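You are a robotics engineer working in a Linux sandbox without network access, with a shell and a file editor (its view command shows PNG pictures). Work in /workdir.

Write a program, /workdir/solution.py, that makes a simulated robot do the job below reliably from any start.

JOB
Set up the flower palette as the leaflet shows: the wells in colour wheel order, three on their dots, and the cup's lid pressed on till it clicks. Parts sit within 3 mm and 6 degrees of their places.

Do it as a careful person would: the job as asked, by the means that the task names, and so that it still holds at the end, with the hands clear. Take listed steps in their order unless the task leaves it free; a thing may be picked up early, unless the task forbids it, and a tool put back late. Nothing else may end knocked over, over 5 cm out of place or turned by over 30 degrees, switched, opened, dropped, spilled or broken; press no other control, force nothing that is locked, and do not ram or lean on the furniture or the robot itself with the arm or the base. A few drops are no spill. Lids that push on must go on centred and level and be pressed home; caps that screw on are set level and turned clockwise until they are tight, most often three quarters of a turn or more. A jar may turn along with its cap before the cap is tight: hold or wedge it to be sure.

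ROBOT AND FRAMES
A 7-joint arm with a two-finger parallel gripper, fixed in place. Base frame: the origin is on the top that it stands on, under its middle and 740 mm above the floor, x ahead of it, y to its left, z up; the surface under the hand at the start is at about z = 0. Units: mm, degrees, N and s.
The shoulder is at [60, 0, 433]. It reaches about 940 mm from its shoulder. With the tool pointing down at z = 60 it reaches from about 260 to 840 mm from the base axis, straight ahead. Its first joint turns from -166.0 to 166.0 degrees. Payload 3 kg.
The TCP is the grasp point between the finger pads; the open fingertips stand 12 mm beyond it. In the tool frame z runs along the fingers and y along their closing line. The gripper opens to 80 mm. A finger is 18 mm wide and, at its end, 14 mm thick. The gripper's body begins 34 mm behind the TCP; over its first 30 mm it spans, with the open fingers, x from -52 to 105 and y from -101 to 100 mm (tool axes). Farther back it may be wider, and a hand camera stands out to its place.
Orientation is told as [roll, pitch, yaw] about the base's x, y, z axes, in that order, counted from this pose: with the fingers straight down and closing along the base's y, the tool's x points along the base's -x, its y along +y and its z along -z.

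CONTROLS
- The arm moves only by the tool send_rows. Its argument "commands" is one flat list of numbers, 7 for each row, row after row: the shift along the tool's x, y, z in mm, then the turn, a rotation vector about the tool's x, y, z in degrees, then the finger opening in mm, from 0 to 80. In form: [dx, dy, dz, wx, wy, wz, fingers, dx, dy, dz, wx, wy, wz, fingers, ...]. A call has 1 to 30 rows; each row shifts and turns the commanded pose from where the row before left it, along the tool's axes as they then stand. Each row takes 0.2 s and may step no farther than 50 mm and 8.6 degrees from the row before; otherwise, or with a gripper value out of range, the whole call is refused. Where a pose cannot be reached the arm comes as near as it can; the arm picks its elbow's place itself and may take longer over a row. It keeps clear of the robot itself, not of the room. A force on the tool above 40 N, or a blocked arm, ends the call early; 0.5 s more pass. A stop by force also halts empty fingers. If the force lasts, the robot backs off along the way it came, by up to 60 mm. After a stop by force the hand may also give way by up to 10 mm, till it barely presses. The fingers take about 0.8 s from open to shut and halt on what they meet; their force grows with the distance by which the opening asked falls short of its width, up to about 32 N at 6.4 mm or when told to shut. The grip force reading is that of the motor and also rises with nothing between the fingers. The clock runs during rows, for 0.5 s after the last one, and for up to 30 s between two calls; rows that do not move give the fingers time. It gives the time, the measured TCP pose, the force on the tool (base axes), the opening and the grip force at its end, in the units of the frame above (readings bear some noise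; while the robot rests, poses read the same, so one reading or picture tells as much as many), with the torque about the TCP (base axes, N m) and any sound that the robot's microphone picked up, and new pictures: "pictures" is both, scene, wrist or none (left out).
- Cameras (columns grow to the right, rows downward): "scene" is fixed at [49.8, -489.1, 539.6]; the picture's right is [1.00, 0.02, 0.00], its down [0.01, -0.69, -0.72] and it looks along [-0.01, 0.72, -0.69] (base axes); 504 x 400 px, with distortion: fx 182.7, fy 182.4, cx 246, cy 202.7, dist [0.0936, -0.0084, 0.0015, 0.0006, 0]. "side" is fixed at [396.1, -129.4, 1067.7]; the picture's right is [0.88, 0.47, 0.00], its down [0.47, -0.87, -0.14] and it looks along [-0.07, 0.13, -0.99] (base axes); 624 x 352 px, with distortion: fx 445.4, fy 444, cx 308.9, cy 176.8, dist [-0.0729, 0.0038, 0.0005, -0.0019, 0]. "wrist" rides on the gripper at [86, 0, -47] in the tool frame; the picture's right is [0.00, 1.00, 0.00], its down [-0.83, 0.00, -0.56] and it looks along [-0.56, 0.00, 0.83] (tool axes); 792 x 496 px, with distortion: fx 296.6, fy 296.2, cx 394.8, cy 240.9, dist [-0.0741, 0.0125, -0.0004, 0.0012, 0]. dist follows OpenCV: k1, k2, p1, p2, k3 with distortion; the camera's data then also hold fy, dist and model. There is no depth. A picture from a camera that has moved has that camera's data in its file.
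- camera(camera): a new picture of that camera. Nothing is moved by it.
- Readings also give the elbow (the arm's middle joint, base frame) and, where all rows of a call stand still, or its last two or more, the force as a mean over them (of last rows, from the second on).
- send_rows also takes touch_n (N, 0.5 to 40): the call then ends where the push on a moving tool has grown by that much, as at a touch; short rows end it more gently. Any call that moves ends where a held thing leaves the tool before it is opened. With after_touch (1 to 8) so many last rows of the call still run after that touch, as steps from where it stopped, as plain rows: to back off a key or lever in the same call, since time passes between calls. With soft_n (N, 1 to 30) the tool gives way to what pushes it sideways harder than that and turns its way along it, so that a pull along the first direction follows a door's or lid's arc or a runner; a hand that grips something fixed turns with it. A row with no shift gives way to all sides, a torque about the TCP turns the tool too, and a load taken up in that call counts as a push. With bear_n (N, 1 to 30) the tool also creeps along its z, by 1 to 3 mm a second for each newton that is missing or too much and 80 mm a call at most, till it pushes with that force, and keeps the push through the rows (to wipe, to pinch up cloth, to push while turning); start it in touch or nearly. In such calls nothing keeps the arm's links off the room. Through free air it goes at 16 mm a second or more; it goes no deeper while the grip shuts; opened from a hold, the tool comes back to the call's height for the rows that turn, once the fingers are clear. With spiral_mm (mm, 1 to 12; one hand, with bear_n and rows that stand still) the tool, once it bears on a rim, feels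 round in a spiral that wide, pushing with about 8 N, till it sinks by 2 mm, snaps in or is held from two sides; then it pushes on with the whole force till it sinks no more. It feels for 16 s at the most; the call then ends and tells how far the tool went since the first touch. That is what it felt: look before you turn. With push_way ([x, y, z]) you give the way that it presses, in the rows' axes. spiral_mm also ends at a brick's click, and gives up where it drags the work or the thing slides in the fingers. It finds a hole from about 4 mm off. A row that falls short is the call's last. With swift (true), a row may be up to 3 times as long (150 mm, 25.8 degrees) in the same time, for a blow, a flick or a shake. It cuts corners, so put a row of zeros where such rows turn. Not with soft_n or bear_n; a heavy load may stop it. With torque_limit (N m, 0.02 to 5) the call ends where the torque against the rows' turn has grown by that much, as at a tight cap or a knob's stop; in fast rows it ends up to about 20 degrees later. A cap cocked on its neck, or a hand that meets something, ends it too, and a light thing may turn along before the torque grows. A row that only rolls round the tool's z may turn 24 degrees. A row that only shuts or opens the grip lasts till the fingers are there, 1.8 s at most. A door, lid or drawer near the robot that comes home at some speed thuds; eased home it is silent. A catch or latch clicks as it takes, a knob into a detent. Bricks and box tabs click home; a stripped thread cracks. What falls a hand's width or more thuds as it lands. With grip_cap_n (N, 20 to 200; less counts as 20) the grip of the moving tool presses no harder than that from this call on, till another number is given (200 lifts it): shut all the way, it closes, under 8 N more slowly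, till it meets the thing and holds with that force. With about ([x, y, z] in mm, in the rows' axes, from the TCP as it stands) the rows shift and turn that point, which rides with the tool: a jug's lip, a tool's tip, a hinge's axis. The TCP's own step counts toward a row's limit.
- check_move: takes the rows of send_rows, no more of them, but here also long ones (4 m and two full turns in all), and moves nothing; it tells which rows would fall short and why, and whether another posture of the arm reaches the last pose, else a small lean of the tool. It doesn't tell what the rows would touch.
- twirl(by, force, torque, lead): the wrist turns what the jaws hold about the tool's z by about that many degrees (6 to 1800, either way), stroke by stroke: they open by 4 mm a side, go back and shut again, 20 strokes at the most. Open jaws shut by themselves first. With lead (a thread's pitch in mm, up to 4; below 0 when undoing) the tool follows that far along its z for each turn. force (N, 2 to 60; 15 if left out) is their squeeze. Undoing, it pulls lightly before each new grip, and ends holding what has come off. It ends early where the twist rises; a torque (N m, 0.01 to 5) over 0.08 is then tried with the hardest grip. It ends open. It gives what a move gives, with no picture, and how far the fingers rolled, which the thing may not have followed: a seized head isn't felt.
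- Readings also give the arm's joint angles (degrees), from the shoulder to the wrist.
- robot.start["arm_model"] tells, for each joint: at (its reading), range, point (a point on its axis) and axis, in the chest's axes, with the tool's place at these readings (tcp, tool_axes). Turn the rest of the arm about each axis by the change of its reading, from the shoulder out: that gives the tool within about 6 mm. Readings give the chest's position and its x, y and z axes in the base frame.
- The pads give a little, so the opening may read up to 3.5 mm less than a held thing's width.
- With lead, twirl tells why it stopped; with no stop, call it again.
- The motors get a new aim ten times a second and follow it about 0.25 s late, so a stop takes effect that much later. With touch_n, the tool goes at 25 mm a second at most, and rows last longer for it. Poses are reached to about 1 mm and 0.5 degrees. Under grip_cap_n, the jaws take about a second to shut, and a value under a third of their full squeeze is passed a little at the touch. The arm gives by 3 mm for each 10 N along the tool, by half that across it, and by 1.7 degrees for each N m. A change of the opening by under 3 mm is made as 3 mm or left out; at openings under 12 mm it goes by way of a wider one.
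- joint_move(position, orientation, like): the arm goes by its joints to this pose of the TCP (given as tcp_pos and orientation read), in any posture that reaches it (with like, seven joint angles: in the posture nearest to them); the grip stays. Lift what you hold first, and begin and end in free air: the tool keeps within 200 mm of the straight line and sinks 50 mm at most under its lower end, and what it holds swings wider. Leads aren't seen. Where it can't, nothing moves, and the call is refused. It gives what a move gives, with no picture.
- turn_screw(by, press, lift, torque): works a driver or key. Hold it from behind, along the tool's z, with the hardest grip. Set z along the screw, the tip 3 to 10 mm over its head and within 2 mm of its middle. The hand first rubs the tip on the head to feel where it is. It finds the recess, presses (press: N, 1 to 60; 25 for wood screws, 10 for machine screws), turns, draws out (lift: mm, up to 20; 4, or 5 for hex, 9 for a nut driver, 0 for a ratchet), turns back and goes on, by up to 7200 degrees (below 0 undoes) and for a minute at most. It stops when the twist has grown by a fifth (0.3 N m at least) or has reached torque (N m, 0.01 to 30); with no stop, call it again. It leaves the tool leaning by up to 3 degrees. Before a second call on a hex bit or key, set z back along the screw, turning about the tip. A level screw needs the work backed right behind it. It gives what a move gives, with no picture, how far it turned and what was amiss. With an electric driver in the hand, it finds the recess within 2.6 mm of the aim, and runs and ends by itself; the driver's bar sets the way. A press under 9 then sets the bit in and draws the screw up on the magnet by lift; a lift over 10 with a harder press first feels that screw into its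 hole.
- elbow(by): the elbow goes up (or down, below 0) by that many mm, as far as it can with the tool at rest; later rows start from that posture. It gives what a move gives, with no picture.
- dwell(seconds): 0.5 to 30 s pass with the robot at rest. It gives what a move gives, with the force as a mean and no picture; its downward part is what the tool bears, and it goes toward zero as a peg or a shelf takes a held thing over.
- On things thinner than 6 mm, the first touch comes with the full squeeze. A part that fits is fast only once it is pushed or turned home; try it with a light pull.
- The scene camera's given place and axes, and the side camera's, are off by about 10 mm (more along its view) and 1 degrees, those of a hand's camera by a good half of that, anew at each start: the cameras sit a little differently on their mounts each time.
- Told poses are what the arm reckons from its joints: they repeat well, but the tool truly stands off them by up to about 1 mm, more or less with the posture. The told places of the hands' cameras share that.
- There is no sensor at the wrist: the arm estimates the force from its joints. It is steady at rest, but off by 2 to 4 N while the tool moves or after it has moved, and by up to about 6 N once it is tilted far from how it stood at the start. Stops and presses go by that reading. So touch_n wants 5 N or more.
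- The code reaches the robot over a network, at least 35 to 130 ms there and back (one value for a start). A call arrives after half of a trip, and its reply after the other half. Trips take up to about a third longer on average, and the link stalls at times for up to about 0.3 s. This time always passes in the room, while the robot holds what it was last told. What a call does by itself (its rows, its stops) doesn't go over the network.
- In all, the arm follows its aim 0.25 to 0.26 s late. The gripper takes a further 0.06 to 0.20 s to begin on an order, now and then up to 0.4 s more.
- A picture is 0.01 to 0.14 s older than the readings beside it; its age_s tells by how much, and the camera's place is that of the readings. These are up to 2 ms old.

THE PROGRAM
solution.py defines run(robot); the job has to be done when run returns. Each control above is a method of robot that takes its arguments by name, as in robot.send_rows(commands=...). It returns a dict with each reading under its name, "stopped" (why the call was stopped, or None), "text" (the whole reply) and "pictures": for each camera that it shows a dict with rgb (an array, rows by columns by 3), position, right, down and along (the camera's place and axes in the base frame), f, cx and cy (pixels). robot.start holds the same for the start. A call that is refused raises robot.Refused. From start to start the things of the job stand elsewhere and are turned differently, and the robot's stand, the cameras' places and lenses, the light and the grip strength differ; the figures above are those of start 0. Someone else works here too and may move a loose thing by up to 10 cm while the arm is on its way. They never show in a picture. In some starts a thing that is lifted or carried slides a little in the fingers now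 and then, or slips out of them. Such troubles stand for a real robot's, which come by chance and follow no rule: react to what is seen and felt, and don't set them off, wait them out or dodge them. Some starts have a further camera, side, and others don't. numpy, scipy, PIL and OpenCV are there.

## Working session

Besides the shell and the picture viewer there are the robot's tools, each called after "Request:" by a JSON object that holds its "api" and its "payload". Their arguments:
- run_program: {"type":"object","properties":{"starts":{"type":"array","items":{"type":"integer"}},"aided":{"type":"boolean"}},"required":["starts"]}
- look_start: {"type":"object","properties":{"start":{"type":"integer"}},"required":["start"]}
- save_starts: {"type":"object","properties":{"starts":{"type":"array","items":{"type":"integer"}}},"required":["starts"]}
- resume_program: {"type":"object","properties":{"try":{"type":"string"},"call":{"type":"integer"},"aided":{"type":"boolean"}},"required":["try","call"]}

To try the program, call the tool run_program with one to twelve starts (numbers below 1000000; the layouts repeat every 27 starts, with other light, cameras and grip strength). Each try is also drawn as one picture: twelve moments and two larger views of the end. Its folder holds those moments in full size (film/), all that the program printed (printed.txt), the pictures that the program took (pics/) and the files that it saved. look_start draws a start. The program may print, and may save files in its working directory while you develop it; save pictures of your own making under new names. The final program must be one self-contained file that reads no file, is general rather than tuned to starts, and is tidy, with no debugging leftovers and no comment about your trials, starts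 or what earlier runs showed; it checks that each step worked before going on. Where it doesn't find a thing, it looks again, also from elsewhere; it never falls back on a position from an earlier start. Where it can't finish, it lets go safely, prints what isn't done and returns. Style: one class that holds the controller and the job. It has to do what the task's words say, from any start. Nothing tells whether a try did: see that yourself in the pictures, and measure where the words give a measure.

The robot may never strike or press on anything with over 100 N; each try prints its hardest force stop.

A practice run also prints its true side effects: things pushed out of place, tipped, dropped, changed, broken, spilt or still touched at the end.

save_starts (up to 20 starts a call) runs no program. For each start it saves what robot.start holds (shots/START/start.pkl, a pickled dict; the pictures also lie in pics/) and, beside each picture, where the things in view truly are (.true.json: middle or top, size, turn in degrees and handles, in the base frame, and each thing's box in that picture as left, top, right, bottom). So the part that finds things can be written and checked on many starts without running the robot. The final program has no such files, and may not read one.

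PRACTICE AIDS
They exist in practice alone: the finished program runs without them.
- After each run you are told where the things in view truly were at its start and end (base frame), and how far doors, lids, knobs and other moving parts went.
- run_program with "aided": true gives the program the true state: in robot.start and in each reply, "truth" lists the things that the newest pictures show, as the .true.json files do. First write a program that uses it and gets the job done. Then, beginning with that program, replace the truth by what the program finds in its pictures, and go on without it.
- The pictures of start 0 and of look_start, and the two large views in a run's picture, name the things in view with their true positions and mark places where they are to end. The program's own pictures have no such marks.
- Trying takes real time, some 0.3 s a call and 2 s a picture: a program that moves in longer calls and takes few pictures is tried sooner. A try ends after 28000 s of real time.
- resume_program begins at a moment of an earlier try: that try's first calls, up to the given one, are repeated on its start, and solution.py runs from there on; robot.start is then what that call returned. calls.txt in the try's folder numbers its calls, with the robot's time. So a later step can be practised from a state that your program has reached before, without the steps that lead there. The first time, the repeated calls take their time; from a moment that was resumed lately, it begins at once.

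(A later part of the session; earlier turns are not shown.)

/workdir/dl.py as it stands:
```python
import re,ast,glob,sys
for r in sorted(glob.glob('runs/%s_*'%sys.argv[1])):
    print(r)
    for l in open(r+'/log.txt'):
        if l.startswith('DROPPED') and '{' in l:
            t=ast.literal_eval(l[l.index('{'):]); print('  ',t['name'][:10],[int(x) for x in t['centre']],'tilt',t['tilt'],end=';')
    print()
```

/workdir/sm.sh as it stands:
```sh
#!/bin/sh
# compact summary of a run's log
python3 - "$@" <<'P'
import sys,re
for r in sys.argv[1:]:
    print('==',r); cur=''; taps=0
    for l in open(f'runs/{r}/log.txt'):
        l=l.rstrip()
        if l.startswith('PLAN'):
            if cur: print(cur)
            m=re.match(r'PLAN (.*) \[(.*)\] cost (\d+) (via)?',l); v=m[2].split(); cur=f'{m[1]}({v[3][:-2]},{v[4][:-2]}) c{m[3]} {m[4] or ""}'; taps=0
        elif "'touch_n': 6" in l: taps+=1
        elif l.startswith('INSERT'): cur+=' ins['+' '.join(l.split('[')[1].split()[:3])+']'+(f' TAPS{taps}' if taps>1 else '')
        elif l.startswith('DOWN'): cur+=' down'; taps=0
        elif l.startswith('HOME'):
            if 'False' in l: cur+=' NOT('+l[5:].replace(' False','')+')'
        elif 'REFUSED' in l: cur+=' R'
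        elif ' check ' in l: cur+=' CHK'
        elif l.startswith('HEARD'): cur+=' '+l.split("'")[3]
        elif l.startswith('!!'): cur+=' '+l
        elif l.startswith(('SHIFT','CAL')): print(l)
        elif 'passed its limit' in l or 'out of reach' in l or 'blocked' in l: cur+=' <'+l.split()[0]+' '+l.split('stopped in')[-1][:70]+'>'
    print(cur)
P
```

Request:
{"api": "run_program", "payload": {"starts": [31,33,34,45,47,49,50,52], "aided": true}}

```text
start 31: the program ran to its end; ended at 1466 s after 800 calls; force stops 0; side effects: none; picture: runs/038_start31/film.png
truly, at the start (base frame, mm): palette base middle [280.0, 120.0, 10.0], turned -90.0 degrees; yellow well middle [300.0, 405.0, 14.0], turned -102.0 degrees; amber well middle [172.0, -180.0, 14.0], turned -97.0 degrees; orange well middle [214.0, 360.0, 14.0], turned 151.0 degrees; red well middle [386.0, 331.0, 14.0], turned -91.0 degrees; rose well middle [300.0, 479.0, 14.0], turned -79.0 degrees; plum well middle [386.0, 479.0, 14.0], turned -92.0 degrees; violet well middle [163.0, -253.0, 14.0], turned -87.0 degrees; ultramarine well middle [214.0, 479.0, 14.0], turned -93.0 degrees; sky blue well middle [300.0, 331.0, 14.0], turned -81.0 degrees; teal well middle [181.0, -106.0, 14.0], turned -101.0 degrees; green well middle [108.0, 379.0, 10.0], turned -107.0 degrees; lime well middle [386.0, 405.0, 14.0], turned -95.0 degrees; round mixing dish middle [308.0, -144.0, 17.0], turned 83.0 degrees; dipper cup middle [254.0, -256.0, 27.0], turned 83.0 degrees; dipper lid middle [336.0, -267.0, 17.0], turned 83.0 degrees
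truly, at the end (base frame, mm): palette base middle [306.0, 120.0, 10.0], turned -90.0 degrees; yellow well middle [401.0, 120.0, 24.0], turned -90.0 degrees; amber well middle [388.0, 73.0, 24.0], turned -120.0 degrees; orange well middle [353.0, 39.0, 24.0], turned -150.0 degrees; red well middle [307.0, 26.0, 24.0], turned -179.0 degrees; rose well middle [260.0, 38.0, 24.0], turned 149.0 degrees; plum well middle [225.0, 73.0, 24.0], turned 120.0 degrees; violet well middle [212.0, 120.0, 24.0], turned 90.0 degrees; ultramarine well middle [225.0, 167.0, 24.0], turned 60.0 degrees; sky blue well middle [259.0, 201.0, 24.0], turned 30.0 degrees; teal well middle [306.0, 214.0, 24.0], turned 0.0 degrees; green well middle [354.0, 202.0, 24.0], turned -30.0 degrees; lime well middle [387.0, 167.0, 24.0], turned -60.0 degrees; round mixing dish middle [306.0, 120.0, 27.0], turned 143.0 degrees; dipper cup middle [305.0, 127.0, 54.0], turned 169.0 degrees; dipper lid middle [336.0, -267.0, 17.0], turned 83.0 degrees
A step didn't work: dropped amber.
A step didn't work: dropped ultramarine.
A step didn't work: dropped cup.
A step didn't work: the arm was stopped on its way.
A step didn't work: the cup was not where it had been.
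A step didn't work: the cup was not where it had been.
Not in place: cup, lid.
t 1465.8 calls 800

start 33: the program ran to its end; ended at 2145 s after 825 calls; force stops 0; side effects: none; picture: runs/038_start33/film.png
truly, at the start (base frame, mm): palette base middle [388.0, -14.0, 10.0], turned -134.0 degrees; yellow well middle [605.0, 180.0, 14.0], turned -147.0 degrees; amber well middle [117.0, -167.0, 14.0], turned -133.0 degrees; orange well middle [489.0, 327.0, 10.0], turned -64.0 degrees; red well middle [613.0, 67.0, 14.0], turned -136.0 degrees; rose well middle [657.0, 232.0, 14.0], turned -124.0 degrees; plum well middle [718.0, 172.0, 14.0], turned -137.0 degrees; violet well middle [67.0, -222.0, 14.0], turned -123.0 degrees; ultramarine well middle [596.0, 293.0, 14.0], turned -138.0 degrees; sky blue well middle [552.0, 128.0, 14.0], turned -126.0 degrees; teal well middle [167.0, -113.0, 14.0], turned -137.0 degrees; green well middle [491.0, 189.0, 14.0], turned -127.0 degrees; lime well middle [665.0, 119.0, 14.0], turned -140.0 degrees; round mixing dish middle [248.0, -218.0, 17.0], turned 47.0 degrees; dipper cup middle [139.0, -277.0, 27.0], turned 47.0 degrees; dipper lid middle [200.0, -334.0, 17.0], turned 47.0 degrees
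truly, at the end (base frame, mm): palette base middle [388.0, -14.0, 10.0], turned -134.0 degrees; yellow well middle [455.0, -79.0, 24.0], turned -134.0 degrees; amber well middle [413.0, -104.0, 24.0], turned -164.0 degrees; orange well middle [247.0, -378.0, 16.0], turned 25.0 degrees; red well middle [322.0, -82.0, 24.0], turned 136.0 degrees; rose well middle [296.0, -39.0, 24.0], turned 106.0 degrees; plum well middle [297.0, 9.0, 24.0], turned 75.0 degrees; violet well middle [320.0, 52.0, 24.0], turned 46.0 degrees; ultramarine well middle [361.0, 76.0, 24.0], turned 16.0 degrees; sky blue well middle [410.0, 77.0, 24.0], turned -13.0 degrees; teal well middle [452.0, 54.0, 24.0], turned -44.0 degrees; green well middle [477.0, 12.0, 24.0], turned -73.0 degrees; lime well middle [478.0, -36.0, 24.0], turned -103.0 degrees; round mixing dish middle [387.0, -13.0, 27.0], turned 93.0 degrees; dipper cup middle [386.0, -13.0, 41.0], turned 122.0 degrees; dipper lid middle [386.0, -13.0, 70.0], turned 125.0 degrees
A step didn't work: dropped orange.
A step didn't work: the orange well slipped out of the fingers.
A step didn't work: the hand has no way to take the orange well to its place.
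A step didn't work: the orange well was not where it had been.
A step didn't work: dropped ultramarine.
A step didn't work: the ultramarine well stands differently than it seemed.
A step didn't work: the ultramarine well stands differently than it seemed.
A step didn't work: the ultramarine well stands differently than it seemed.
A step didn't work: the ultramarine well stands differently than it seemed.
A step didn't work: the ultramarine well stands differently than it seemed.
A step didn't work: the ultramarine well stands differently than it seemed.
A step didn't work: the ultramarine well stands differently than it seemed.
A step didn't work: the ultramarine well stands differently than it seemed.
A step didn't work: the ultramarine well stands differently than it seemed.
A step didn't work: the ultramarine well stands differently than it seemed.
A step didn't work: the ultramarine well stands differently than it seemed.
A step didn't work: the ultramarine well stands differently than it seemed.
A step didn't work: the ultramarine well stands differently than it seemed.
A step didn't work: dropped lid.
A step didn't work: the hand has no way to take the lid to its place.
A step didn't work: the lid was not where it had been.
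A step didn't work: the hand has no way to take the lid to its place.
A step didn't work: the lid didn't click.
A step didn't work: the ultramarine well has slid in the fingers.
Not in place: orange well.
t 2145.1 calls 825

start 34: the program ran to its end; ended at 1295 s after 757 calls; force stops 0; side effects: none; picture: runs/038_start34/film.png
truly, at the start (base frame, mm): palette base middle [304.0, 119.0, 10.0], turned -86.0 degrees; yellow well middle [300.0, 405.0, 14.0], turned -102.0 degrees; amber well middle [198.0, -174.0, 14.0], turned -108.0 degrees; orange well middle [96.0, 429.0, 10.0], turned -87.0 degrees; red well middle [386.0, 331.0, 14.0], turned -91.0 degrees; rose well middle [300.0, 479.0, 14.0], turned -79.0 degrees; plum well middle [386.0, 479.0, 14.0], turned -92.0 degrees; violet well middle [175.0, -244.0, 14.0], turned -98.0 degrees; ultramarine well middle [214.0, 479.0, 14.0], turned -93.0 degrees; sky blue well middle [300.0, 331.0, 14.0], turned -81.0 degrees; teal well middle [221.0, -103.0, 14.0], turned -112.0 degrees; green well middle [106.0, 352.0, 10.0], turned -64.0 degrees; lime well middle [386.0, 405.0, 14.0], turned -95.0 degrees; round mixing dish middle [339.0, -164.0, 17.0], turned 72.0 degrees; dipper cup middle [264.0, -264.0, 27.0], turned 72.0 degrees; dipper lid middle [343.0, -290.0, 17.0], turned 72.0 degrees
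truly, at the end (base frame, mm): palette base middle [305.0, 119.0, 10.0], turned -86.0 degrees; yellow well middle [398.0, 125.0, 24.0], turned -87.0 degrees; amber well middle [388.0, 77.0, 24.0], turned -117.0 degrees; orange well middle [356.0, 41.0, 24.0], turned -146.0 degrees; red well middle [311.0, 26.0, 24.0], turned -176.0 degrees; rose well middle [263.0, 35.0, 24.0], turned 154.0 degrees; plum well middle [226.0, 67.0, 24.0], turned 123.0 degrees; violet well middle [211.0, 113.0, 24.0], turned 94.0 degrees; ultramarine well middle [220.0, 160.0, 24.0], turned 64.0 degrees; sky blue well middle [252.0, 197.0, 24.0], turned 34.0 degrees; teal well middle [298.0, 212.0, 24.0], turned 3.0 degrees; green well middle [346.0, 203.0, 24.0], turned -27.0 degrees; lime well middle [382.0, 171.0, 24.0], turned -57.0 degrees; round mixing dish middle [305.0, 118.0, 27.0], turned 138.0 degrees; dipper cup middle [304.0, 118.0, 41.0], turned 165.0 degrees; dipper lid middle [304.0, 118.0, 70.0], turned -165.0 degrees
A step didn't work: dropped dish.
A step didn't work: dropped yellow.
A step didn't work: dropped teal.
A step didn't work: the green well was not where it had been.
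A step didn't work: the hand has no way to take the teal well to its place.
A step didn't work: the hand has no way to take the teal well to its place.
A step didn't work: the hand has no way to take the teal well to its place.
A step didn't work: the hand has no way to take the teal well to its place.
A step didn't work: the hand has no way to take the teal well to its place.
A step didn't work: the hand has no way to take the teal well to its place.
A step didn't work: the hand has no way to take the teal well to its place.
The palette is set up.
t 1295.2 calls 757

start 45: the program ran to its end; ended at 2220 s after 1095 calls; force stops 0; side effects: none; picture: runs/038_start45/film.png
truly, at the start (base frame, mm): palette base middle [290.0, 122.0, 10.0], turned -86.0 degrees; yellow well middle [300.0, 405.0, 14.0], turned -102.0 degrees; amber well middle [176.0, -208.0, 14.0], turned -81.0 degrees; orange well middle [214.0, 405.0, 14.0], turned -78.0 degrees; red well middle [386.0, 331.0, 14.0], turned -91.0 degrees; rose well middle [300.0, 479.0, 14.0], turned -79.0 degrees; plum well middle [386.0, 479.0, 14.0], turned -92.0 degrees; violet well middle [188.0, -281.0, 14.0], turned -71.0 degrees; ultramarine well middle [214.0, 479.0, 14.0], turned -93.0 degrees; sky blue well middle [300.0, 331.0, 14.0], turned -81.0 degrees; teal well middle [165.0, -135.0, 14.0], turned -85.0 degrees; green well middle [214.0, 331.0, 14.0], turned -82.0 degrees; lime well middle [386.0, 405.0, 14.0], turned -95.0 degrees; round mixing dish middle [298.0, -137.0, 17.0], turned 99.0 degrees; dipper cup middle [276.0, -260.0, 27.0], turned 99.0 degrees; dipper lid middle [358.0, -247.0, 17.0], turned 99.0 degrees
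truly, at the end (base frame, mm): palette base middle [305.0, 122.0, 10.0], turned -87.0 degrees; yellow well middle [398.0, 127.0, 24.0], turned -87.0 degrees; amber well middle [388.0, 80.0, 24.0], turned -117.0 degrees; orange well middle [357.0, 44.0, 24.0], turned -147.0 degrees; red well middle [385.0, 415.0, 20.0], turned 178.0 degrees; rose well middle [263.0, 38.0, 24.0], turned 154.0 degrees; plum well middle [226.0, 71.0, 24.0], turned 123.0 degrees; violet well middle [211.0, 117.0, 24.0], turned 93.0 degrees; ultramarine well middle [220.0, 164.0, 24.0], turned 63.0 degrees; sky blue well middle [253.0, 200.0, 24.0], turned 34.0 degrees; teal well middle [299.0, 215.0, 24.0], turned 3.0 degrees; green well middle [347.0, 205.0, 24.0], turned -27.0 degrees; lime well middle [383.0, 173.0, 24.0], turned -56.0 degrees; round mixing dish middle [305.0, 122.0, 27.0], turned 175.0 degrees; dipper cup middle [305.0, 122.0, 41.0], turned -168.0 degrees; dipper lid middle [305.0, 122.0, 70.0], turned -138.0 degrees
A step didn't work: dropped dish.
A step didn't work: the amber well stands differently than it seemed.
A step didn't work: dropped orange.
A step didn't work: dropped red.
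A step didn't work: the hand has no way to take the red well to its place.
A step didn't work: the hand has no way to take the red well to its place.
A step didn't work: the hand has no way to take the red well to its place.
A step didn't work: the hand has no way to take the red well to its place.
A step didn't work: the hand has no way to take the red well to its place.
A step didn't work: the lime well was not where it had been.
A step didn't work: the red well was not where it had been.
A step didn't work: the red well was not where it had been.
A step didn't work: the red well was not where it had been.
A step didn't work: the red well was not where it had been.
A step didn't work: the red well was not where it had been.
A step didn't work: the red well was not where it had been.
A step didn't work: the arm can't get there.
A step didn't work: the red well was not where it had been.
A step didn't work: the red well was not where it had been.
Not in place: red well.
t 2219.9 calls 1095

start 47: the program ran to its end; ended at 663 s after 499 calls; force stops 0; side effects: none; picture: runs/038_start47/film.png
truly, at the start (base frame, mm): palette base middle [389.0, -7.0, 10.0], turned -135.0 degrees; yellow well middle [614.0, 175.0, 14.0], turned -146.0 degrees; amber well middle [141.0, -162.0, 14.0], turned -135.0 degrees; orange well middle [551.0, 234.0, 14.0], turned -122.0 degrees; red well middle [624.0, 62.0, 14.0], turned -135.0 degrees; rose well middle [665.0, 228.0, 14.0], turned -123.0 degrees; plum well middle [727.0, 168.0, 14.0], turned -136.0 degrees; violet well middle [88.0, -214.0, 14.0], turned -125.0 degrees; ultramarine well middle [603.0, 287.0, 14.0], turned -137.0 degrees; sky blue well middle [562.0, 121.0, 14.0], turned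 -125.0 degrees; teal well middle [193.0, -110.0, 14.0], turned -139.0 degrees; green well middle [501.0, 327.0, 10.0], turned 53.0 degrees; lime well middle [676.0, 115.0, 14.0], turned -139.0 degrees; round mixing dish middle [270.0, -218.0, 17.0], turned 45.0 degrees; dipper cup middle [158.0, -273.0, 27.0], turned 45.0 degrees; dipper lid middle [217.0, -332.0, 17.0], turned 45.0 degrees
truly, at the end (base frame, mm): palette base middle [389.0, -7.0, 10.0], turned -135.0 degrees; yellow well middle [455.0, -74.0, 24.0], turned -136.0 degrees; amber well middle [414.0, -99.0, 24.0], turned -165.0 degrees; orange well middle [364.0, -98.0, 24.0], turned 166.0 degrees; red well middle [322.0, -74.0, 24.0], turned 136.0 degrees; rose well middle [299.0, -32.0, 24.0], turned 105.0 degrees; plum well middle [299.0, 18.0, 24.0], turned 75.0 degrees; violet well middle [323.0, 60.0, 24.0], turned 45.0 degrees; ultramarine well middle [364.0, 84.0, 24.0], turned 14.0 degrees; sky blue well middle [413.0, 85.0, 24.0], turned -15.0 degrees; teal well middle [456.0, 59.0, 24.0], turned -45.0 degrees; green well middle [480.0, 17.0, 24.0], turned -75.0 degrees; lime well middle [480.0, -32.0, 24.0], turned -105.0 degrees; round mixing dish middle [389.0, -6.0, 27.0], turned 90.0 degrees; dipper cup middle [389.0, -7.0, 41.0], turned 52.0 degrees; dipper lid middle [389.0, -7.0, 70.0], turned 90.0 degrees
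A step didn't work: dropped plum.
A step didn't work: the sky blue well was not where it had been.
A step didn't work: dropped lime.
A step didn't work: dropped cup.
The palette is set up.
t 663.0 calls 499

start 49: the program ran to its end; ended at 1295 s after 810 calls; force stops 0; side effects: none; picture: runs/038_start49/film.png
truly, at the start (base frame, mm): palette base middle [322.0, -78.0, 10.0], turned -136.0 degrees; yellow well middle [534.0, 110.0, 14.0], turned -147.0 degrees; amber well middle [24.0, -248.0, 14.0], turned -132.0 degrees; orange well middle [427.0, 130.0, 14.0], turned 6.0 degrees; red well middle [542.0, -4.0, 14.0], turned -136.0 degrees; rose well middle [586.0, 162.0, 14.0], turned -124.0 degrees; plum well middle [647.0, 101.0, 14.0], turned -137.0 degrees; violet well middle [-25.0, -303.0, 14.0], turned -122.0 degrees; ultramarine well middle [525.0, 223.0, 14.0], turned -138.0 degrees; sky blue well middle [482.0, 57.0, 14.0], turned -126.0 degrees; teal well middle [74.0, -193.0, 14.0], turned -136.0 degrees; green well middle [333.0, 189.0, 10.0], turned 109.0 degrees; lime well middle [595.0, 49.0, 14.0], turned -140.0 degrees; round mixing dish middle [156.0, -297.0, 17.0], turned 48.0 degrees; dipper cup middle [48.0, -358.0, 27.0], turned 48.0 degrees; dipper lid middle [109.0, -414.0, 17.0], turned 48.0 degrees
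truly, at the end (base frame, mm): palette base middle [322.0, -78.0, 10.0], turned -136.0 degrees; yellow well middle [386.0, -146.0, 24.0], turned -136.0 degrees; amber well middle [344.0, -169.0, 24.0], turned -166.0 degrees; orange well middle [296.0, -168.0, 24.0], turned 164.0 degrees; red well middle [253.0, -143.0, 24.0], turned 135.0 degrees; rose well middle [231.0, -101.0, 24.0], turned 104.0 degrees; plum well middle [232.0, -52.0, 24.0], turned 74.0 degrees; violet well middle [257.0, -10.0, 24.0], turned 44.0 degrees; ultramarine well middle [300.0, 13.0, 24.0], turned 14.0 degrees; sky blue well middle [348.0, 13.0, 24.0], turned -16.0 degrees; teal well middle [389.0, -13.0, 24.0], turned -46.0 degrees; green well middle [413.0, -56.0, 24.0], turned -77.0 degrees; lime well middle [411.0, -104.0, 24.0], turned -106.0 degrees; round mixing dish middle [322.0, -77.0, 27.0], turned 92.0 degrees; dipper cup middle [287.0, -131.0, 52.0], turned 96.0 degrees; dipper lid middle [109.0, -414.0, 17.0], turned 48.0 degrees
A step didn't work: dropped rose.
A step didn't work: the hand has no way to take the rose well to its place.
A step didn't work: the hand has no way to take the rose well to its place.
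A step didn't work: dropped sky blue.
A step didn't work: something is in the way below the hand.
A step didn't work: something is in the way below the hand.
A step didn't work: something is in the way below the hand.
A step didn't work: something is in the way below the hand.
A step didn't work: something is in the way below the hand.
A step didn't work: something is in the way below the hand.
A step didn't work: something is in the way below the hand.
A step didn't work: something is in the way below the hand.
A step didn't work: something is in the way below the hand.
A step didn't work: something is in the way below the hand.
A step didn't work: something is in the way below the hand.
A step didn't work: something is in the way below the hand.
A step didn't work: something is in the way below the hand.
A step didn't work: something is in the way below the hand.
A step didn't work: something is in the way below the hand.
A step didn't work: something is in the way below the hand.
A step didn't work: something is in the way below the hand.
A step didn't work: something is in the way below the hand.
A step didn't work: something is in the way below the hand.
A step didn't work: something is in the way below the hand.
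A step didn't work: something is in the way below the hand.
A step didn't work: something is in the way below the hand.
A step didn't work: something is in the way below the hand.
A step didn't work: something is in the way below the hand.
A step didn't work: something is in the way below the hand.
A step didn't work: something is in the way below the hand.
A step didn't work: something is in the way below the hand.
A step didn't work: the sky blue well was not where it had been.
A step didn't work: dropped cup.
Not in place: cup, lid.
t 1294.8 calls 810

start 50: the program ran to its end; ended at 1136 s after 678 calls; force stops 0; side effects: none; picture: runs/038_start50/film.png
truly, at the start (base frame, mm): palette base middle [308.0, 23.0, 10.0], turned -88.0 degrees; yellow well middle [300.0, 305.0, 14.0], turned -102.0 degrees; amber well middle [160.0, -260.0, 14.0], turned -90.0 degrees; orange well middle [215.0, 316.0, 14.0], turned 34.0 degrees; red well middle [386.0, 231.0, 14.0], turned -91.0 degrees; rose well middle [300.0, 379.0, 14.0], turned -79.0 degrees; plum well middle [386.0, 379.0, 14.0], turned -92.0 degrees; violet well middle [160.0, -334.0, 14.0], turned -80.0 degrees; ultramarine well middle [214.0, 379.0, 14.0], turned -93.0 degrees; sky blue well middle [300.0, 231.0, 14.0], turned -81.0 degrees; teal well middle [161.0, -186.0, 14.0], turned -94.0 degrees; green well middle [104.0, 336.0, 10.0], turned 149.0 degrees; lime well middle [386.0, 305.0, 14.0], turned -95.0 degrees; round mixing dish middle [291.0, -209.0, 17.0], turned 90.0 degrees; dipper cup middle [251.0, -326.0, 27.0], turned 90.0 degrees; dipper lid middle [334.0, -327.0, 17.0], turned 90.0 degrees
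truly, at the end (base frame, mm): palette base middle [308.0, 23.0, 10.0], turned -88.0 degrees; yellow well middle [403.0, 26.0, 24.0], turned -88.0 degrees; amber well middle [391.0, -21.0, 24.0], turned -118.0 degrees; orange well middle [358.0, -56.0, 24.0], turned -148.0 degrees; red well middle [312.0, -70.0, 24.0], turned -178.0 degrees; rose well middle [265.0, -60.0, 24.0], turned 153.0 degrees; plum well middle [228.0, -27.0, 24.0], turned 123.0 degrees; violet well middle [215.0, 19.0, 24.0], turned 92.0 degrees; ultramarine well middle [226.0, 67.0, 24.0], turned 62.0 degrees; sky blue well middle [258.0, 102.0, 24.0], turned 33.0 degrees; teal well middle [304.0, 117.0, 24.0], turned 2.0 degrees; green well middle [352.0, 106.0, 24.0], turned -28.0 degrees; lime well middle [387.0, 73.0, 24.0], turned -58.0 degrees; round mixing dish middle [308.0, 23.0, 27.0], turned 122.0 degrees; dipper cup middle [308.0, 23.0, 41.0], turned 151.0 degrees; dipper lid middle [308.0, 23.0, 70.0], turned 170.0 degrees
A step didn't work: dropped yellow.
A step didn't work: the yellow well was not where it had been.
A step didn't work: the yellow well slipped out of the fingers.
A step didn't work: dropped orange.
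A step didn't work: the hand has no way to take the orange well to its place.
A step didn't work: the orange well stands differently than it seemed.
A step didn't work: the orange well slipped out of the fingers.
A step didn't work: the orange well was not where it had been.
A step didn't work: dropped lid.
A step didn't work: the lid was not where it had been.
A step didn't work: the fingers met something above the lid.
A step didn't work: the lid stands differently than it seemed.
The palette is set up.
t 1136.4 calls 678

start 52: the program ran to its end; ended at 744 s after 536 calls; force stops 0; side effects: none; picture: runs/038_start52/film.png
truly, at the start (base frame, mm): palette base middle [293.0, 317.0, 10.0], turned -90.0 degrees; yellow well middle [313.0, 612.0, 14.0], turned -102.0 degrees; amber well middle [209.0, 34.0, 14.0], turned -94.0 degrees; orange well middle [227.0, 612.0, 14.0], turned -78.0 degrees; red well middle [399.0, 539.0, 14.0], turned -91.0 degrees; rose well middle [312.0, 686.0, 14.0], turned -79.0 degrees; plum well middle [398.0, 687.0, 14.0], turned -92.0 degrees; violet well middle [205.0, -40.0, 14.0], turned -84.0 degrees; ultramarine well middle [226.0, 686.0, 14.0], turned -93.0 degrees; sky blue well middle [313.0, 538.0, 14.0], turned -81.0 degrees; teal well middle [214.0, 108.0, 14.0], turned -98.0 degrees; green well middle [114.0, 638.0, 10.0], turned -124.0 degrees; lime well middle [399.0, 613.0, 14.0], turned -95.0 degrees; round mixing dish middle [343.0, 78.0, 17.0], turned 86.0 degrees; dipper cup middle [296.0, -37.0, 27.0], turned 86.0 degrees; dipper lid middle [379.0, -42.0, 17.0], turned 86.0 degrees
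truly, at the end (base frame, mm): palette base middle [293.0, 317.0, 10.0], turned -90.0 degrees; yellow well middle [387.0, 316.0, 24.0], turned -91.0 degrees; amber well middle [375.0, 269.0, 24.0], turned -120.0 degrees; orange well middle [339.0, 235.0, 24.0], turned -150.0 degrees; red well middle [292.0, 223.0, 24.0], turned 180.0 degrees; rose well middle [246.0, 236.0, 24.0], turned 150.0 degrees; plum well middle [211.0, 270.0, 24.0], turned 119.0 degrees; violet well middle [198.0, 317.0, 24.0], turned 90.0 degrees; ultramarine well middle [212.0, 364.0, 24.0], turned 60.0 degrees; sky blue well middle [246.0, 399.0, 24.0], turned 29.0 degrees; teal well middle [294.0, 411.0, 24.0], turned -1.0 degrees; green well middle [340.0, 398.0, 24.0], turned -30.0 degrees; lime well middle [374.0, 363.0, 24.0], turned -60.0 degrees; round mixing dish middle [293.0, 317.0, 27.0], turned 116.0 degrees; dipper cup middle [293.0, 318.0, 41.0], turned 146.0 degrees; dipper lid middle [293.0, 318.0, 70.0], turned 137.0 degrees
A step didn't work: the plum well slipped out of the fingers.
A step didn't work: dropped plum.
A step didn't work: dropped lime.
A step didn't work: dropped lid.
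The palette is set up.
t 743.7 calls 536
```

```bash
cd /workdir; python3 dl.py 038; for s in 31 33 45 49; do ./sm.sh 038_start$s | grep -v 'ins\[[^!]*$' | cut -c1-260 | awk '{k=$0; sub(/\(.*c[0-9]+/,"",k); if(k!=p) print; p=k}'; done; python3 t47.py 038_start31 038_start33 038_start45 038_start49 | cut -c1-150 | awk '{k=$4; c[k]++; if(c[k]<6||NF<3) print; if (NF<3) delete c}'
```

```text
runs/038_start31
   amber well [262, -140, 14] tilt 0;   ultramarin [258, 348, 14] tilt 0;   dipper cup [305, 127, 54] tilt 53;
runs/038_start33
   orange wel [490, 151, 19] tilt 16;   ultramarin [452, 133, 19] tilt 20;   dipper lid [383, -62, 41] tilt 13;
runs/038_start34
   round mixi [308, 114, 30] tilt 4;   yellow wel [345, 302, 20] tilt 90;   teal well [343, 115, 40] tilt 62;
runs/038_start45
   round mixi [327, 33, 32] tilt 0;   orange wel [356, 192, 29] tilt 0;   red well [307, 36, 28] tilt 167;
runs/038_start47
   plum well [602, 122, 14] tilt 0;   lime well [676, 115, 14] tilt 0;   dipper cup [388, -61, 51] tilt 22;
runs/038_start49
   rose well [500, 13, 14] tilt 180;   sky blue w [490, 118, 14] tilt 180;   dipper cup [287, -131, 52] tilt 53;
runs/038_start50
   yellow wel [439, 159, 18] tilt 90;   orange wel [356, 38, 43] tilt 85;   dipper lid [370, -210, 24] tilt 33;
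runs/038_start52
   plum well [351, 605, 14] tilt 0;   lime well [379, 442, 16] tilt 90;   dipper lid [407, 94, 17] tilt 0;
== 038_start31
CAL 6 [-2.71 -3.68 -7.17 0.30 -0.41 -0.06] [279.8 120.4 0.0 0.1 0.0 0.0]
SHIFT [26.0 0.0]
amber(180,0) c308  !! A step didn't work: dropped amber.
ultramarine(0,-35) c361  !! A step didn't work: dropped ultramarine.
ultramarine(-90,0) c191 via down
cup(0,-20) c123  !! A step didn't work: dropped cup. <473   473 j t708.4 [266.7 -4.6 159.1] F [-1 -0 4] w50.9 q [-19 1 30 171 -4> !! A step didn't work: the arm was stopped on its way.
cup(0,-0) c790 via !! A step didn't work: the cup was not where it had been.
cup(0,-20) c113  !! A step didn't work: the cup was not where it had been. !! Not in place: cup, lid. !! t 1465.8 calls 800
== 038_start33
CAL 6 [1.63 -3.99 8.38 -0.28 0.11 -0.07] [387.7 -13.4 -0.0 -44.1 0.0 0.0]
SHIFT [0.0 0.0]
orange(180,0) c120  !! A step didn't work: dropped orange.
orange(-135,0) c185 via !! A step didn't work: the orange well slipped out of the fingers. !! A step didn't work: the hand has no way to take the orange well to its place.
orange(180,0) c236  thud !! A step didn't work: the orange well was not where it had been.
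ultramarine(180,0) c185  !! A step didn't work: dropped ultramarine.
ultramarine(-174,0) c145 via !! A step didn't work: the ultramarine well stands differently than it seemed.
ultramarine(180,0) c100  !! A step didn't work: the ultramarine well stands differently than it seemed.
ultramarine(-177,-20) c106 via !! A step didn't work: the ultramarine well stands differently than it seemed.
ultramarine(180,0) c99  !! A step didn't work: the ultramarine well stands differently than it seemed.
ultramarine(94,0) c109 via !! A step didn't work: the ultramarine well stands differently than it seemed.
ultramarine(180,0) c121  !! A step didn't work: the ultramarine well stands differently than it seemed.
ultramarine(-10,20) c144 via !! A step didn't work: the ultramarine well stands differently than it seemed.
ultramarine(180,0) c140  !! A step didn't work: the ultramarine well stands differently than it seemed.
ultramarine(168,-20) c93 via !! A step didn't work: the ultramarine well stands differently than it seemed.
ultramarine(180,0) c101  !! A step didn't work: the ultramarine well stands differently than it seemed.
ultramarine(169,-20) c93 via !! A step didn't work: the ultramarine well stands differently than it seemed.
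ultramarine(180,0) c101  !! A step didn't work: the ultramarine well stands differently than it seemed.
ultramarine(168,-21) c94 via !! A step didn't work: the ultramarine well stands differently than it seemed.
lid(0,0) c102  !! A step didn't work: dropped lid. !! A step didn't work: the hand has no way to take the lid to its place.
lid(0,0) c99  !! A step didn't work: the lid was not where it had been. !! A step didn't work: the hand has no way to take the lid to its place.
lid(0,0) c102  ins[-2.1 0.6 3.3] TAPS7 !! A step didn't work: the lid didn't click. down
ultramarine(180,0) c160  !! A step didn't work: the ultramarine well has slid in the fingers. down
ultramarine(180,0) c107  ins[-1.0 -0.3 0.4] !! Not in place: orange well. !! t 2145.1 calls 825
== 038_start45
CAL 6 [-2.13 5.43 1.89 -0.11 -0.15 0.02] [289.9 121.6 -0.0 3.7 0.0 0.0]
SHIFT [14.0 0.0]
dish(0,-20) c101  !! A step didn't work: dropped dish.
amber(180,0) c311  !! A step didn't work: the amber well stands differently than it seemed.
orange(180,0) c105  !! A step didn't work: dropped orange.
red(180,0) c202  !! A step didn't work: dropped red. !! A step didn't work: the hand has no way to take the red well to its place. !! A step didn't work: the hand has no way to take the red well to its place. !! A step didn't work: the hand has no way to take 
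red(-90,0) c903 via down
lime(180,0) c109  !! A step didn't work: the lime well was not where it had been.
red(-90,38) c382 via down
red(-90,55) c685 via !! A step didn't work: the red well was not where it had been.
red(0,28) c780 via !! A step didn't work: the arm can't get there.
red(180,-28) c819 via R !! A step didn't work: the red well was not where it had been.
red(-162,1) c859 via !! A step didn't work: the red well was not where it had been.
red(-11,-0) c912 via down
red(2,0) c655 via down !! Not in place: red well. !! t 2219.9 calls 1095
== 038_start49
CAL 6 [0.31 2.61 -6.77 -0.18 -0.32 0.12] [323.2 -78.0 0.0 -46.2 0.0 0.0]
SHIFT [0.0 0.0]
rose(180,10) c288  !! A step didn't work: dropped rose.
rose(180,0) c742 via down
rose(89,67) c684 via down !! A step didn't work: the hand has no way to take the rose well to its place. !! A step didn't work: the hand has no way to take the rose well to its place.
sky blue(180,0) c169  !! A step didn't work: dropped sky blue.
sky blue(90,38) c316 via !! A step didn't work: something is in the way below the hand. !! A step didn't work: something is in the way below the hand. !! A step didn't work: something is in the way below the hand. !! A step didn't work: something is in the way
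rose(88,-62) c413 via down
sky blue(-179,0) c693 via !! A step didn't work: the sky blue well was not where it had been.
sky blue(112,-60) c479 via down
cup(0,-20) c119  !! A step didn't work: dropped cup. NOT(red [-0.0 0.0 -0.0 0.0 -0.3 -0.2]) NOT(orange [0.0 0.0 -0.0 0.0 0.2 0.2]) NOT(red [0.0 -0.0 -0.0 0.0 -0.1 -0.2]) !! Not in place: cup, lid. !! t 1294.8 calls 810
038_start31
   5 12 look_at orange [ 216  355   12 -120    0    0] tilt 0 err 9 true tilt 0 nearest: orange well 9 0
   5 12 look_at cup [ 254 -262   -1    0    0    0] tilt 0 err 8 true tilt 0 nearest: dipper cup 8 0
   160 611 look_at cup [349 103  35 -47   0  88] tilt 87 err 51 true tilt 53 nearest: round mixing dish 43 0
   176 650 look_at cup [ 234  235   17 -120    0    0] tilt 0 err 130 true tilt 53 nearest: sky blue well 45 0
038_start33
   28 98 look_at orange [488 149   8  -3   0   0] tilt 0 err 2 true tilt 16 nearest: orange well 2 16
   36 129 look_at orange [-381 -118    2 -149    0    0] tilt 0 err 679 true tilt 90 nearest: violet well 460 0
   115 390 look_at ultramarine [458 126   2  48  -2 -22] tilt 21 err 9 true tilt 20 nearest: ultramarine well 9 20
   116 394 sight ultramarine [454 135  10  53   0   0] tilt 0 err 2 true tilt 20 nearest: ultramarine well 2 20
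   190 637 look_at lid [385 -67   3   0   0   0] tilt 0 err 26 true tilt 13 nearest: dipper lid 26 13
038_start45
   5 12 look_at amber [ 183 -194   13    8    0    0] tilt 0 err 18 true tilt 0 nearest: amber well 18 0
   5 12 look_at lime [374 395  17  -6   0   0] tilt 0 err 20 true tilt 0 nearest: lime well 20 0
   169 622 look_at red [ 283 -364   33  -35   22  173] tilt 157 err 226 true tilt 90 nearest: dipper cup 103 0
   198 713 look_at red [-188 -537   12   73  -21   14] tilt 25 err 629 true tilt 90 nearest: dipper cup 541 0
   223 787 look_at red [ 316 -133   22 -118   15   99] tilt 98 err 14 true tilt 90 nearest: red well 14 90
   247 867 look_at red [ 317 -133   21 -119   17   94] tilt 94 err 15 true tilt 90 nearest: red well 15 90
   251 877 look_at red [ 474 -264   23  111   22  172] tilt 156 err 222 true tilt 90 nearest: dipper lid 119 0
038_start49
   5 12 look_at plum [642  98  12 -47   0   0] tilt 0 err 9 true tilt 0 nearest: plum well 9 0
   51 217 sight rose [ 157 -302   20  -15    3 -111] tilt 110 err 5 true tilt 90 nearest: rose well 5 90
   84 473 sight rose [ 157 -298    3  -15    0    0] tilt 0 err 8 true tilt 0 nearest: rose well 8 0
   98 537 sight sky blue [ -25 -305    4  -32    0    0] tilt 0 err 8 true tilt 0 nearest: sky blue well 8 0
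```

```bash
cd /workdir && grep -n -B7 -m2 "in the way below" runs/038_start49/log.txt | cut -c1-170; echo; grep -n -B3 -A2 "HEARD.*thud" runs/038_start33/log.txt | cut -c1-200;  grep -n -B12 -m1 "orange well slipped" runs/038_start33/log.txt | cut -c1-170; echo; grep -B3 "stopped on its way" runs/038_start31/log.txt | cut -c1-330; echo; grep -A22 "^PLAN lid" runs/038_start33/log.txt | tail -3 | cut -c1-100; grep -B14 -A14 "didn't click" runs/038_start33/log.txt | cut -c1-150
```

```text
728-  335 j t496.6 [448.7 5.6 75.1] F [0 1 -2] w55.0 q [4 32 -0 137 -16 36 -8]   
729-  336 j t498.3 [414.2 -86.5 76.6] F [-0 -0 -3] w55.0 q [16 30 -21 151 6 12 -46]   
730-  337 j t500.2 [361.0 -160.7 78.4] F [0 2 -1] w55.0 q [-21 27 -2 159 16 -6 -84]   
731-  338 j t502.3 [292.9 -214.4 79.5] F [1 -0 -0] w55.0 q [-69 28 22 162 15 -7 -119]   
732-  339 j t504.9 [219.5 -245.3 80.9] F [1 -1 0] w55.0 q [-57 24 2 156 58 20 -179]   
733-  340 j t506.5 [158.5 -293.3 82.6] F [1 -1 1] w55.0 q [-75 27 -1 148 26 37 -176]   
734-  342 s t508.5 [158.5 -293.1 61.7] F [0 -2 3] w55.0 q [-76 31 0 146 27 35 -177] {'touch_n': 10} stopped in row 6: touch 
735:!! A step didn't work: something is in the way below the hand.
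736-  343 s t509.5 [158.7 -293.2 82.2] F [1 -0 1] w55.0 q [-75 27 -0 148 26 37 -176]   
737-  344 j t511.3 [154.5 -294.0 82.5] F [1 1 0] w55.0 q [-70 27 -0 146 -8 38 -182]   
738-  346 s t513.4 [154.3 -293.5 61.1] F [0 -0 1] w55.0 q [-70 31 -0 145 -9 36 -182] {'touch_n': 10} stopped in row 6: touch 
739:!! A step didn't work: something is in the way below the hand.

316-  129 s t225.2 [234.3 -426.9 206.4] F [0 -0 0] w34.9 q [-68 11 -1 144 23 27 71] {'pictures': 'wrist'}  
317-    spot orange [-381.2 -118.2 2.3 -148.9 -0.0 0.0] q0.42
318-PLAN orange [9.0 -0.0 19.5 180.0 0.0 0.0] cost 236  0.3s
319:HEARD {'heard': 'thud'}
320-  130 s t237.3 [234.3 -426.9 206.4] F [-0 -0 1] w47.9 q [-68 11 -1 144 23 27 71]   ['heard: thud']
321-  131 j t240.7 [-389.2 -122.1 74.7] F [-2 0 0] w47.9 q [-154 34 -6 138 22 9 -32]   
287-  103 s t153.4 [484.6 147.4 56.0] F [-1 -1 0] w57.2 q [16 36 1 140 -12 5 -10] {'touch_n': 10}  
288-  104 s t154.2 [484.5 147.7 56.3] F [-2 -1 -0] w57.2 q [16 36 1 140 -12 4 -10] {'pictures': 'wrist'}  
289-    match orange q0.00 d [-1.8 -0.5 -0.7 -1.0 0.3 0.3] tilt 16 err [-7.4 -3.5 9.9 -4.2]
290-  105 s t158.9 [484.5 147.7 56.3] F [-2 -1 0] w57.2 q [16 36 1 140 -12 4 -10]   
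291-  106 s t160.9 [484.5 147.7 30.9] F [-0 -0 1] w57.2 q [16 41 0 138 -12 2 -10] {'touch_n': 7}  
292-  107 s t162.7 [484.6 147.8 30.9] F [-0 -1 1] w41.8 q [16 41 0 138 -12 2 -10]   
293-  108 s t164.4 [483.8 147.7 83.2] F [-2 -0 -0] w41.8 q [14 31 3 142 -12 7 -11]   
294-  109 j t166.3 [416.4 -95.3 80.0] F [-1 -1 -1] w41.4 q [-16 28 -0 156 -4 -3 -2]   
295-  110 j t168.1 [248.0 -218.3 76.0] F [-1 0 1] w41.4 q [-49 27 1 167 2 -15 9]   
296-  112 s t170.0 [248.9 -217.7 48.3] F [-1 1 2] w41.4 q [-50 35 1 164 2 -19 9] {'touch_n': 10}  
297-  113 s t171.2 [249.0 -217.6 39.1] F [-3 0 -0] w41.4 q [-50 37 1 163 2 -20 9] {'touch_n': 9}  
298-  114 s t173.8 [248.8 -218.1 27.9] F [-1 -0 1] w34.9 q [-49 40 1 162 2 -22 9] {'touch_n': 6} stopped in row 10: touch 
299:!! A step didn't work: the orange well slipped out of the fingers.

  471 j t703.9 [76.8 -235.1 199.5] F [0 0 1] w50.9 q [-73 -8 -17 167 4 47 8]   
  472 s t704.7 [77.1 -235.0 199.4] F [0 0 1] w50.9 q [-72 -8 -17 168 4 47 8] {'pictures': 'wrist'}  
  473 j t708.4 [266.7 -4.6 159.1] F [-1 -0 4] w50.9 q [-19 1 30 171 -41 41 -8]  the arm was blocked (arm near the robot's body) 
!! A step didn't work: the arm was stopped on its way.

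    match lid q0.00 d [0.2 -0.5 0.1 0.0 -0.1 -0.0] tilt 0 err [0.2 0.8 -12.2 -0.0]
    grip [-0.2 0.1 24.5 -0.0 0.1 -0.0] true-in-hand [-0.8 -0.2 -11.2] tilt 0
  700 j t1733.9 [341.3 -189.1 107.8] F [-2 0 -1] w15.8 q [-35 20 -0 162 -4 -3 21]   
  666 s t1681.8 [389.0 -12.2 93.7] F [-2 1 -2] w16.9 q [-1 23 -0 163 2 -6 41]   
  667 s t1683.4 [389.4 -11.9 90.3] F [-2 0 -1] w16.9 q [-2 24 0 163 2 -7 41] {'touch_n': 6} stopped in row 5: touch 
  668 s t1684.4 [386.5 -12.2 93.8] F [-0 -0 -1] w16.9 q [-2 23 -0 163 2 -6 41]   
  669 s t1685.8 [386.4 -12.4 90.3] F [-2 1 -0] w16.9 q [-2 24 0 163 2 -7 41] {'touch_n': 6} stopped in row 4: touch 
  670 s t1686.8 [386.0 -13.2 94.3] F [-1 -1 -2] w16.9 q [-2 23 -0 164 2 -6 41]   
  671 s t1688.4 [386.3 -13.4 90.3] F [-2 -0 -0] w16.9 q [-2 24 0 163 2 -7 41] {'touch_n': 6} stopped in row 5: touch 
  672 s t1689.4 [386.8 -14.8 94.8] F [-2 -1 -1] w16.9 q [-2 23 -0 163 2 -6 41]   
  673 s t1691.0 [387.4 -15.0 90.3] F [1 0 0] w16.9 q [-2 24 -0 163 2 -7 41] {'touch_n': 6} stopped in row 5: touch 
  674 s t1692.0 [388.1 -15.4 94.4] F [-2 -0 -1] w16.9 q [-2 23 -0 163 2 -6 41]   
  675 s t1693.5 [388.4 -15.4 89.8] F [-2 0 0] w16.9 q [-2 24 0 163 2 -7 41] {'touch_n': 6} stopped in row 5: touch 
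INSERT lid [-2.1 0.6 3.3 -0.0 0.0 0.0]
  676 s t1696.7 [390.1 -16.0 86.9] F [-3 0 -1] w16.9 q [-2 25 0 162 2 -7 40] {'touch_n': 20} stopped in row 13: touch 
  677 s t1699.6 [388.7 -15.5 86.6] F [-4 -2 5] w16.9 q [-2 25 0 162 2 -7 40] {'touch_n': 27} stopped in row 11: touch 
  678 s t1702.8 [389.0 -15.4 86.2] F [-1 -1 4] w16.9 q [-2 25 0 162 2 -7 40] {'touch_n': 32} stopped in row 13: touch 
!! A step didn't work: the lid didn't click.
  679 s t1704.7 [388.2 -13.9 138.5] F [-3 -0 -2] w16.9 q [-0 12 -2 166 2 2 40]   
  680 j t1706.7 [342.1 -197.3 112.2] F [-1 -2 -1] w16.9 q [-34 19 0 162 2 -1 38]   
  681 j t1708.4 [198.5 -332.7 86.3] F [-2 1 -1] w16.9 q [-67 26 0 158 4 -4 34]   
  683 s t1710.3 [199.2 -332.6 57.9] F [-0 2 -1] w16.9 q [-67 32 1 155 4 -8 34] {'touch_n': 10}  
  684 s t1711.5 [198.8 -332.5 49.2] F [-2 1 -2] w16.9 q [-67 34 1 154 4 -9 34] {'touch_n': 9}  
  685 s t1715.0 [198.7 -332.0 32.2] F [-2 1 -1] w16.9 q [-68 38 1 152 4 -11 34] {'touch_n': 6} stopped in row 14: touch 
  686 s t1716.0 [198.7 -332.0 32.1] F [-1 0 -1] w35.6 q [-68 38 1 152 4 -11 34]   
  687 s t1717.8 [198.6 -331.9 86.4] F [-3 0 -2] w35.6 q [-67 26 0 158 5 -4 34]   
  688 s t1718.6 [198.6 -332.0 86.2] F [-3 -0 -2] w35.6 q [-67 26 0 158 5 -4 34] {'pictures': 'wrist'}  
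    match lid q0.00 d [-1.8 -4.8 2.4 -0.0 0.1 -0.0] tilt 0 err [1.8 -16.7 1.0 -0.0]
    spot lid [202.5 -318.7 3.6 0.0 0.0 0.0] q0.71
DOWN lid [202.5 -318.7 3.6 0.0 0.0 0.0]
PLAN lid [0.0 0.0 24.5 0.0 0.0 0.0] cost 74  0.2s
  689 s t1720.8 [198.6 -332.0 86.2] F [-3 0 -2] w32.8 q [-67 26 0 158 5 -4 34]   
```

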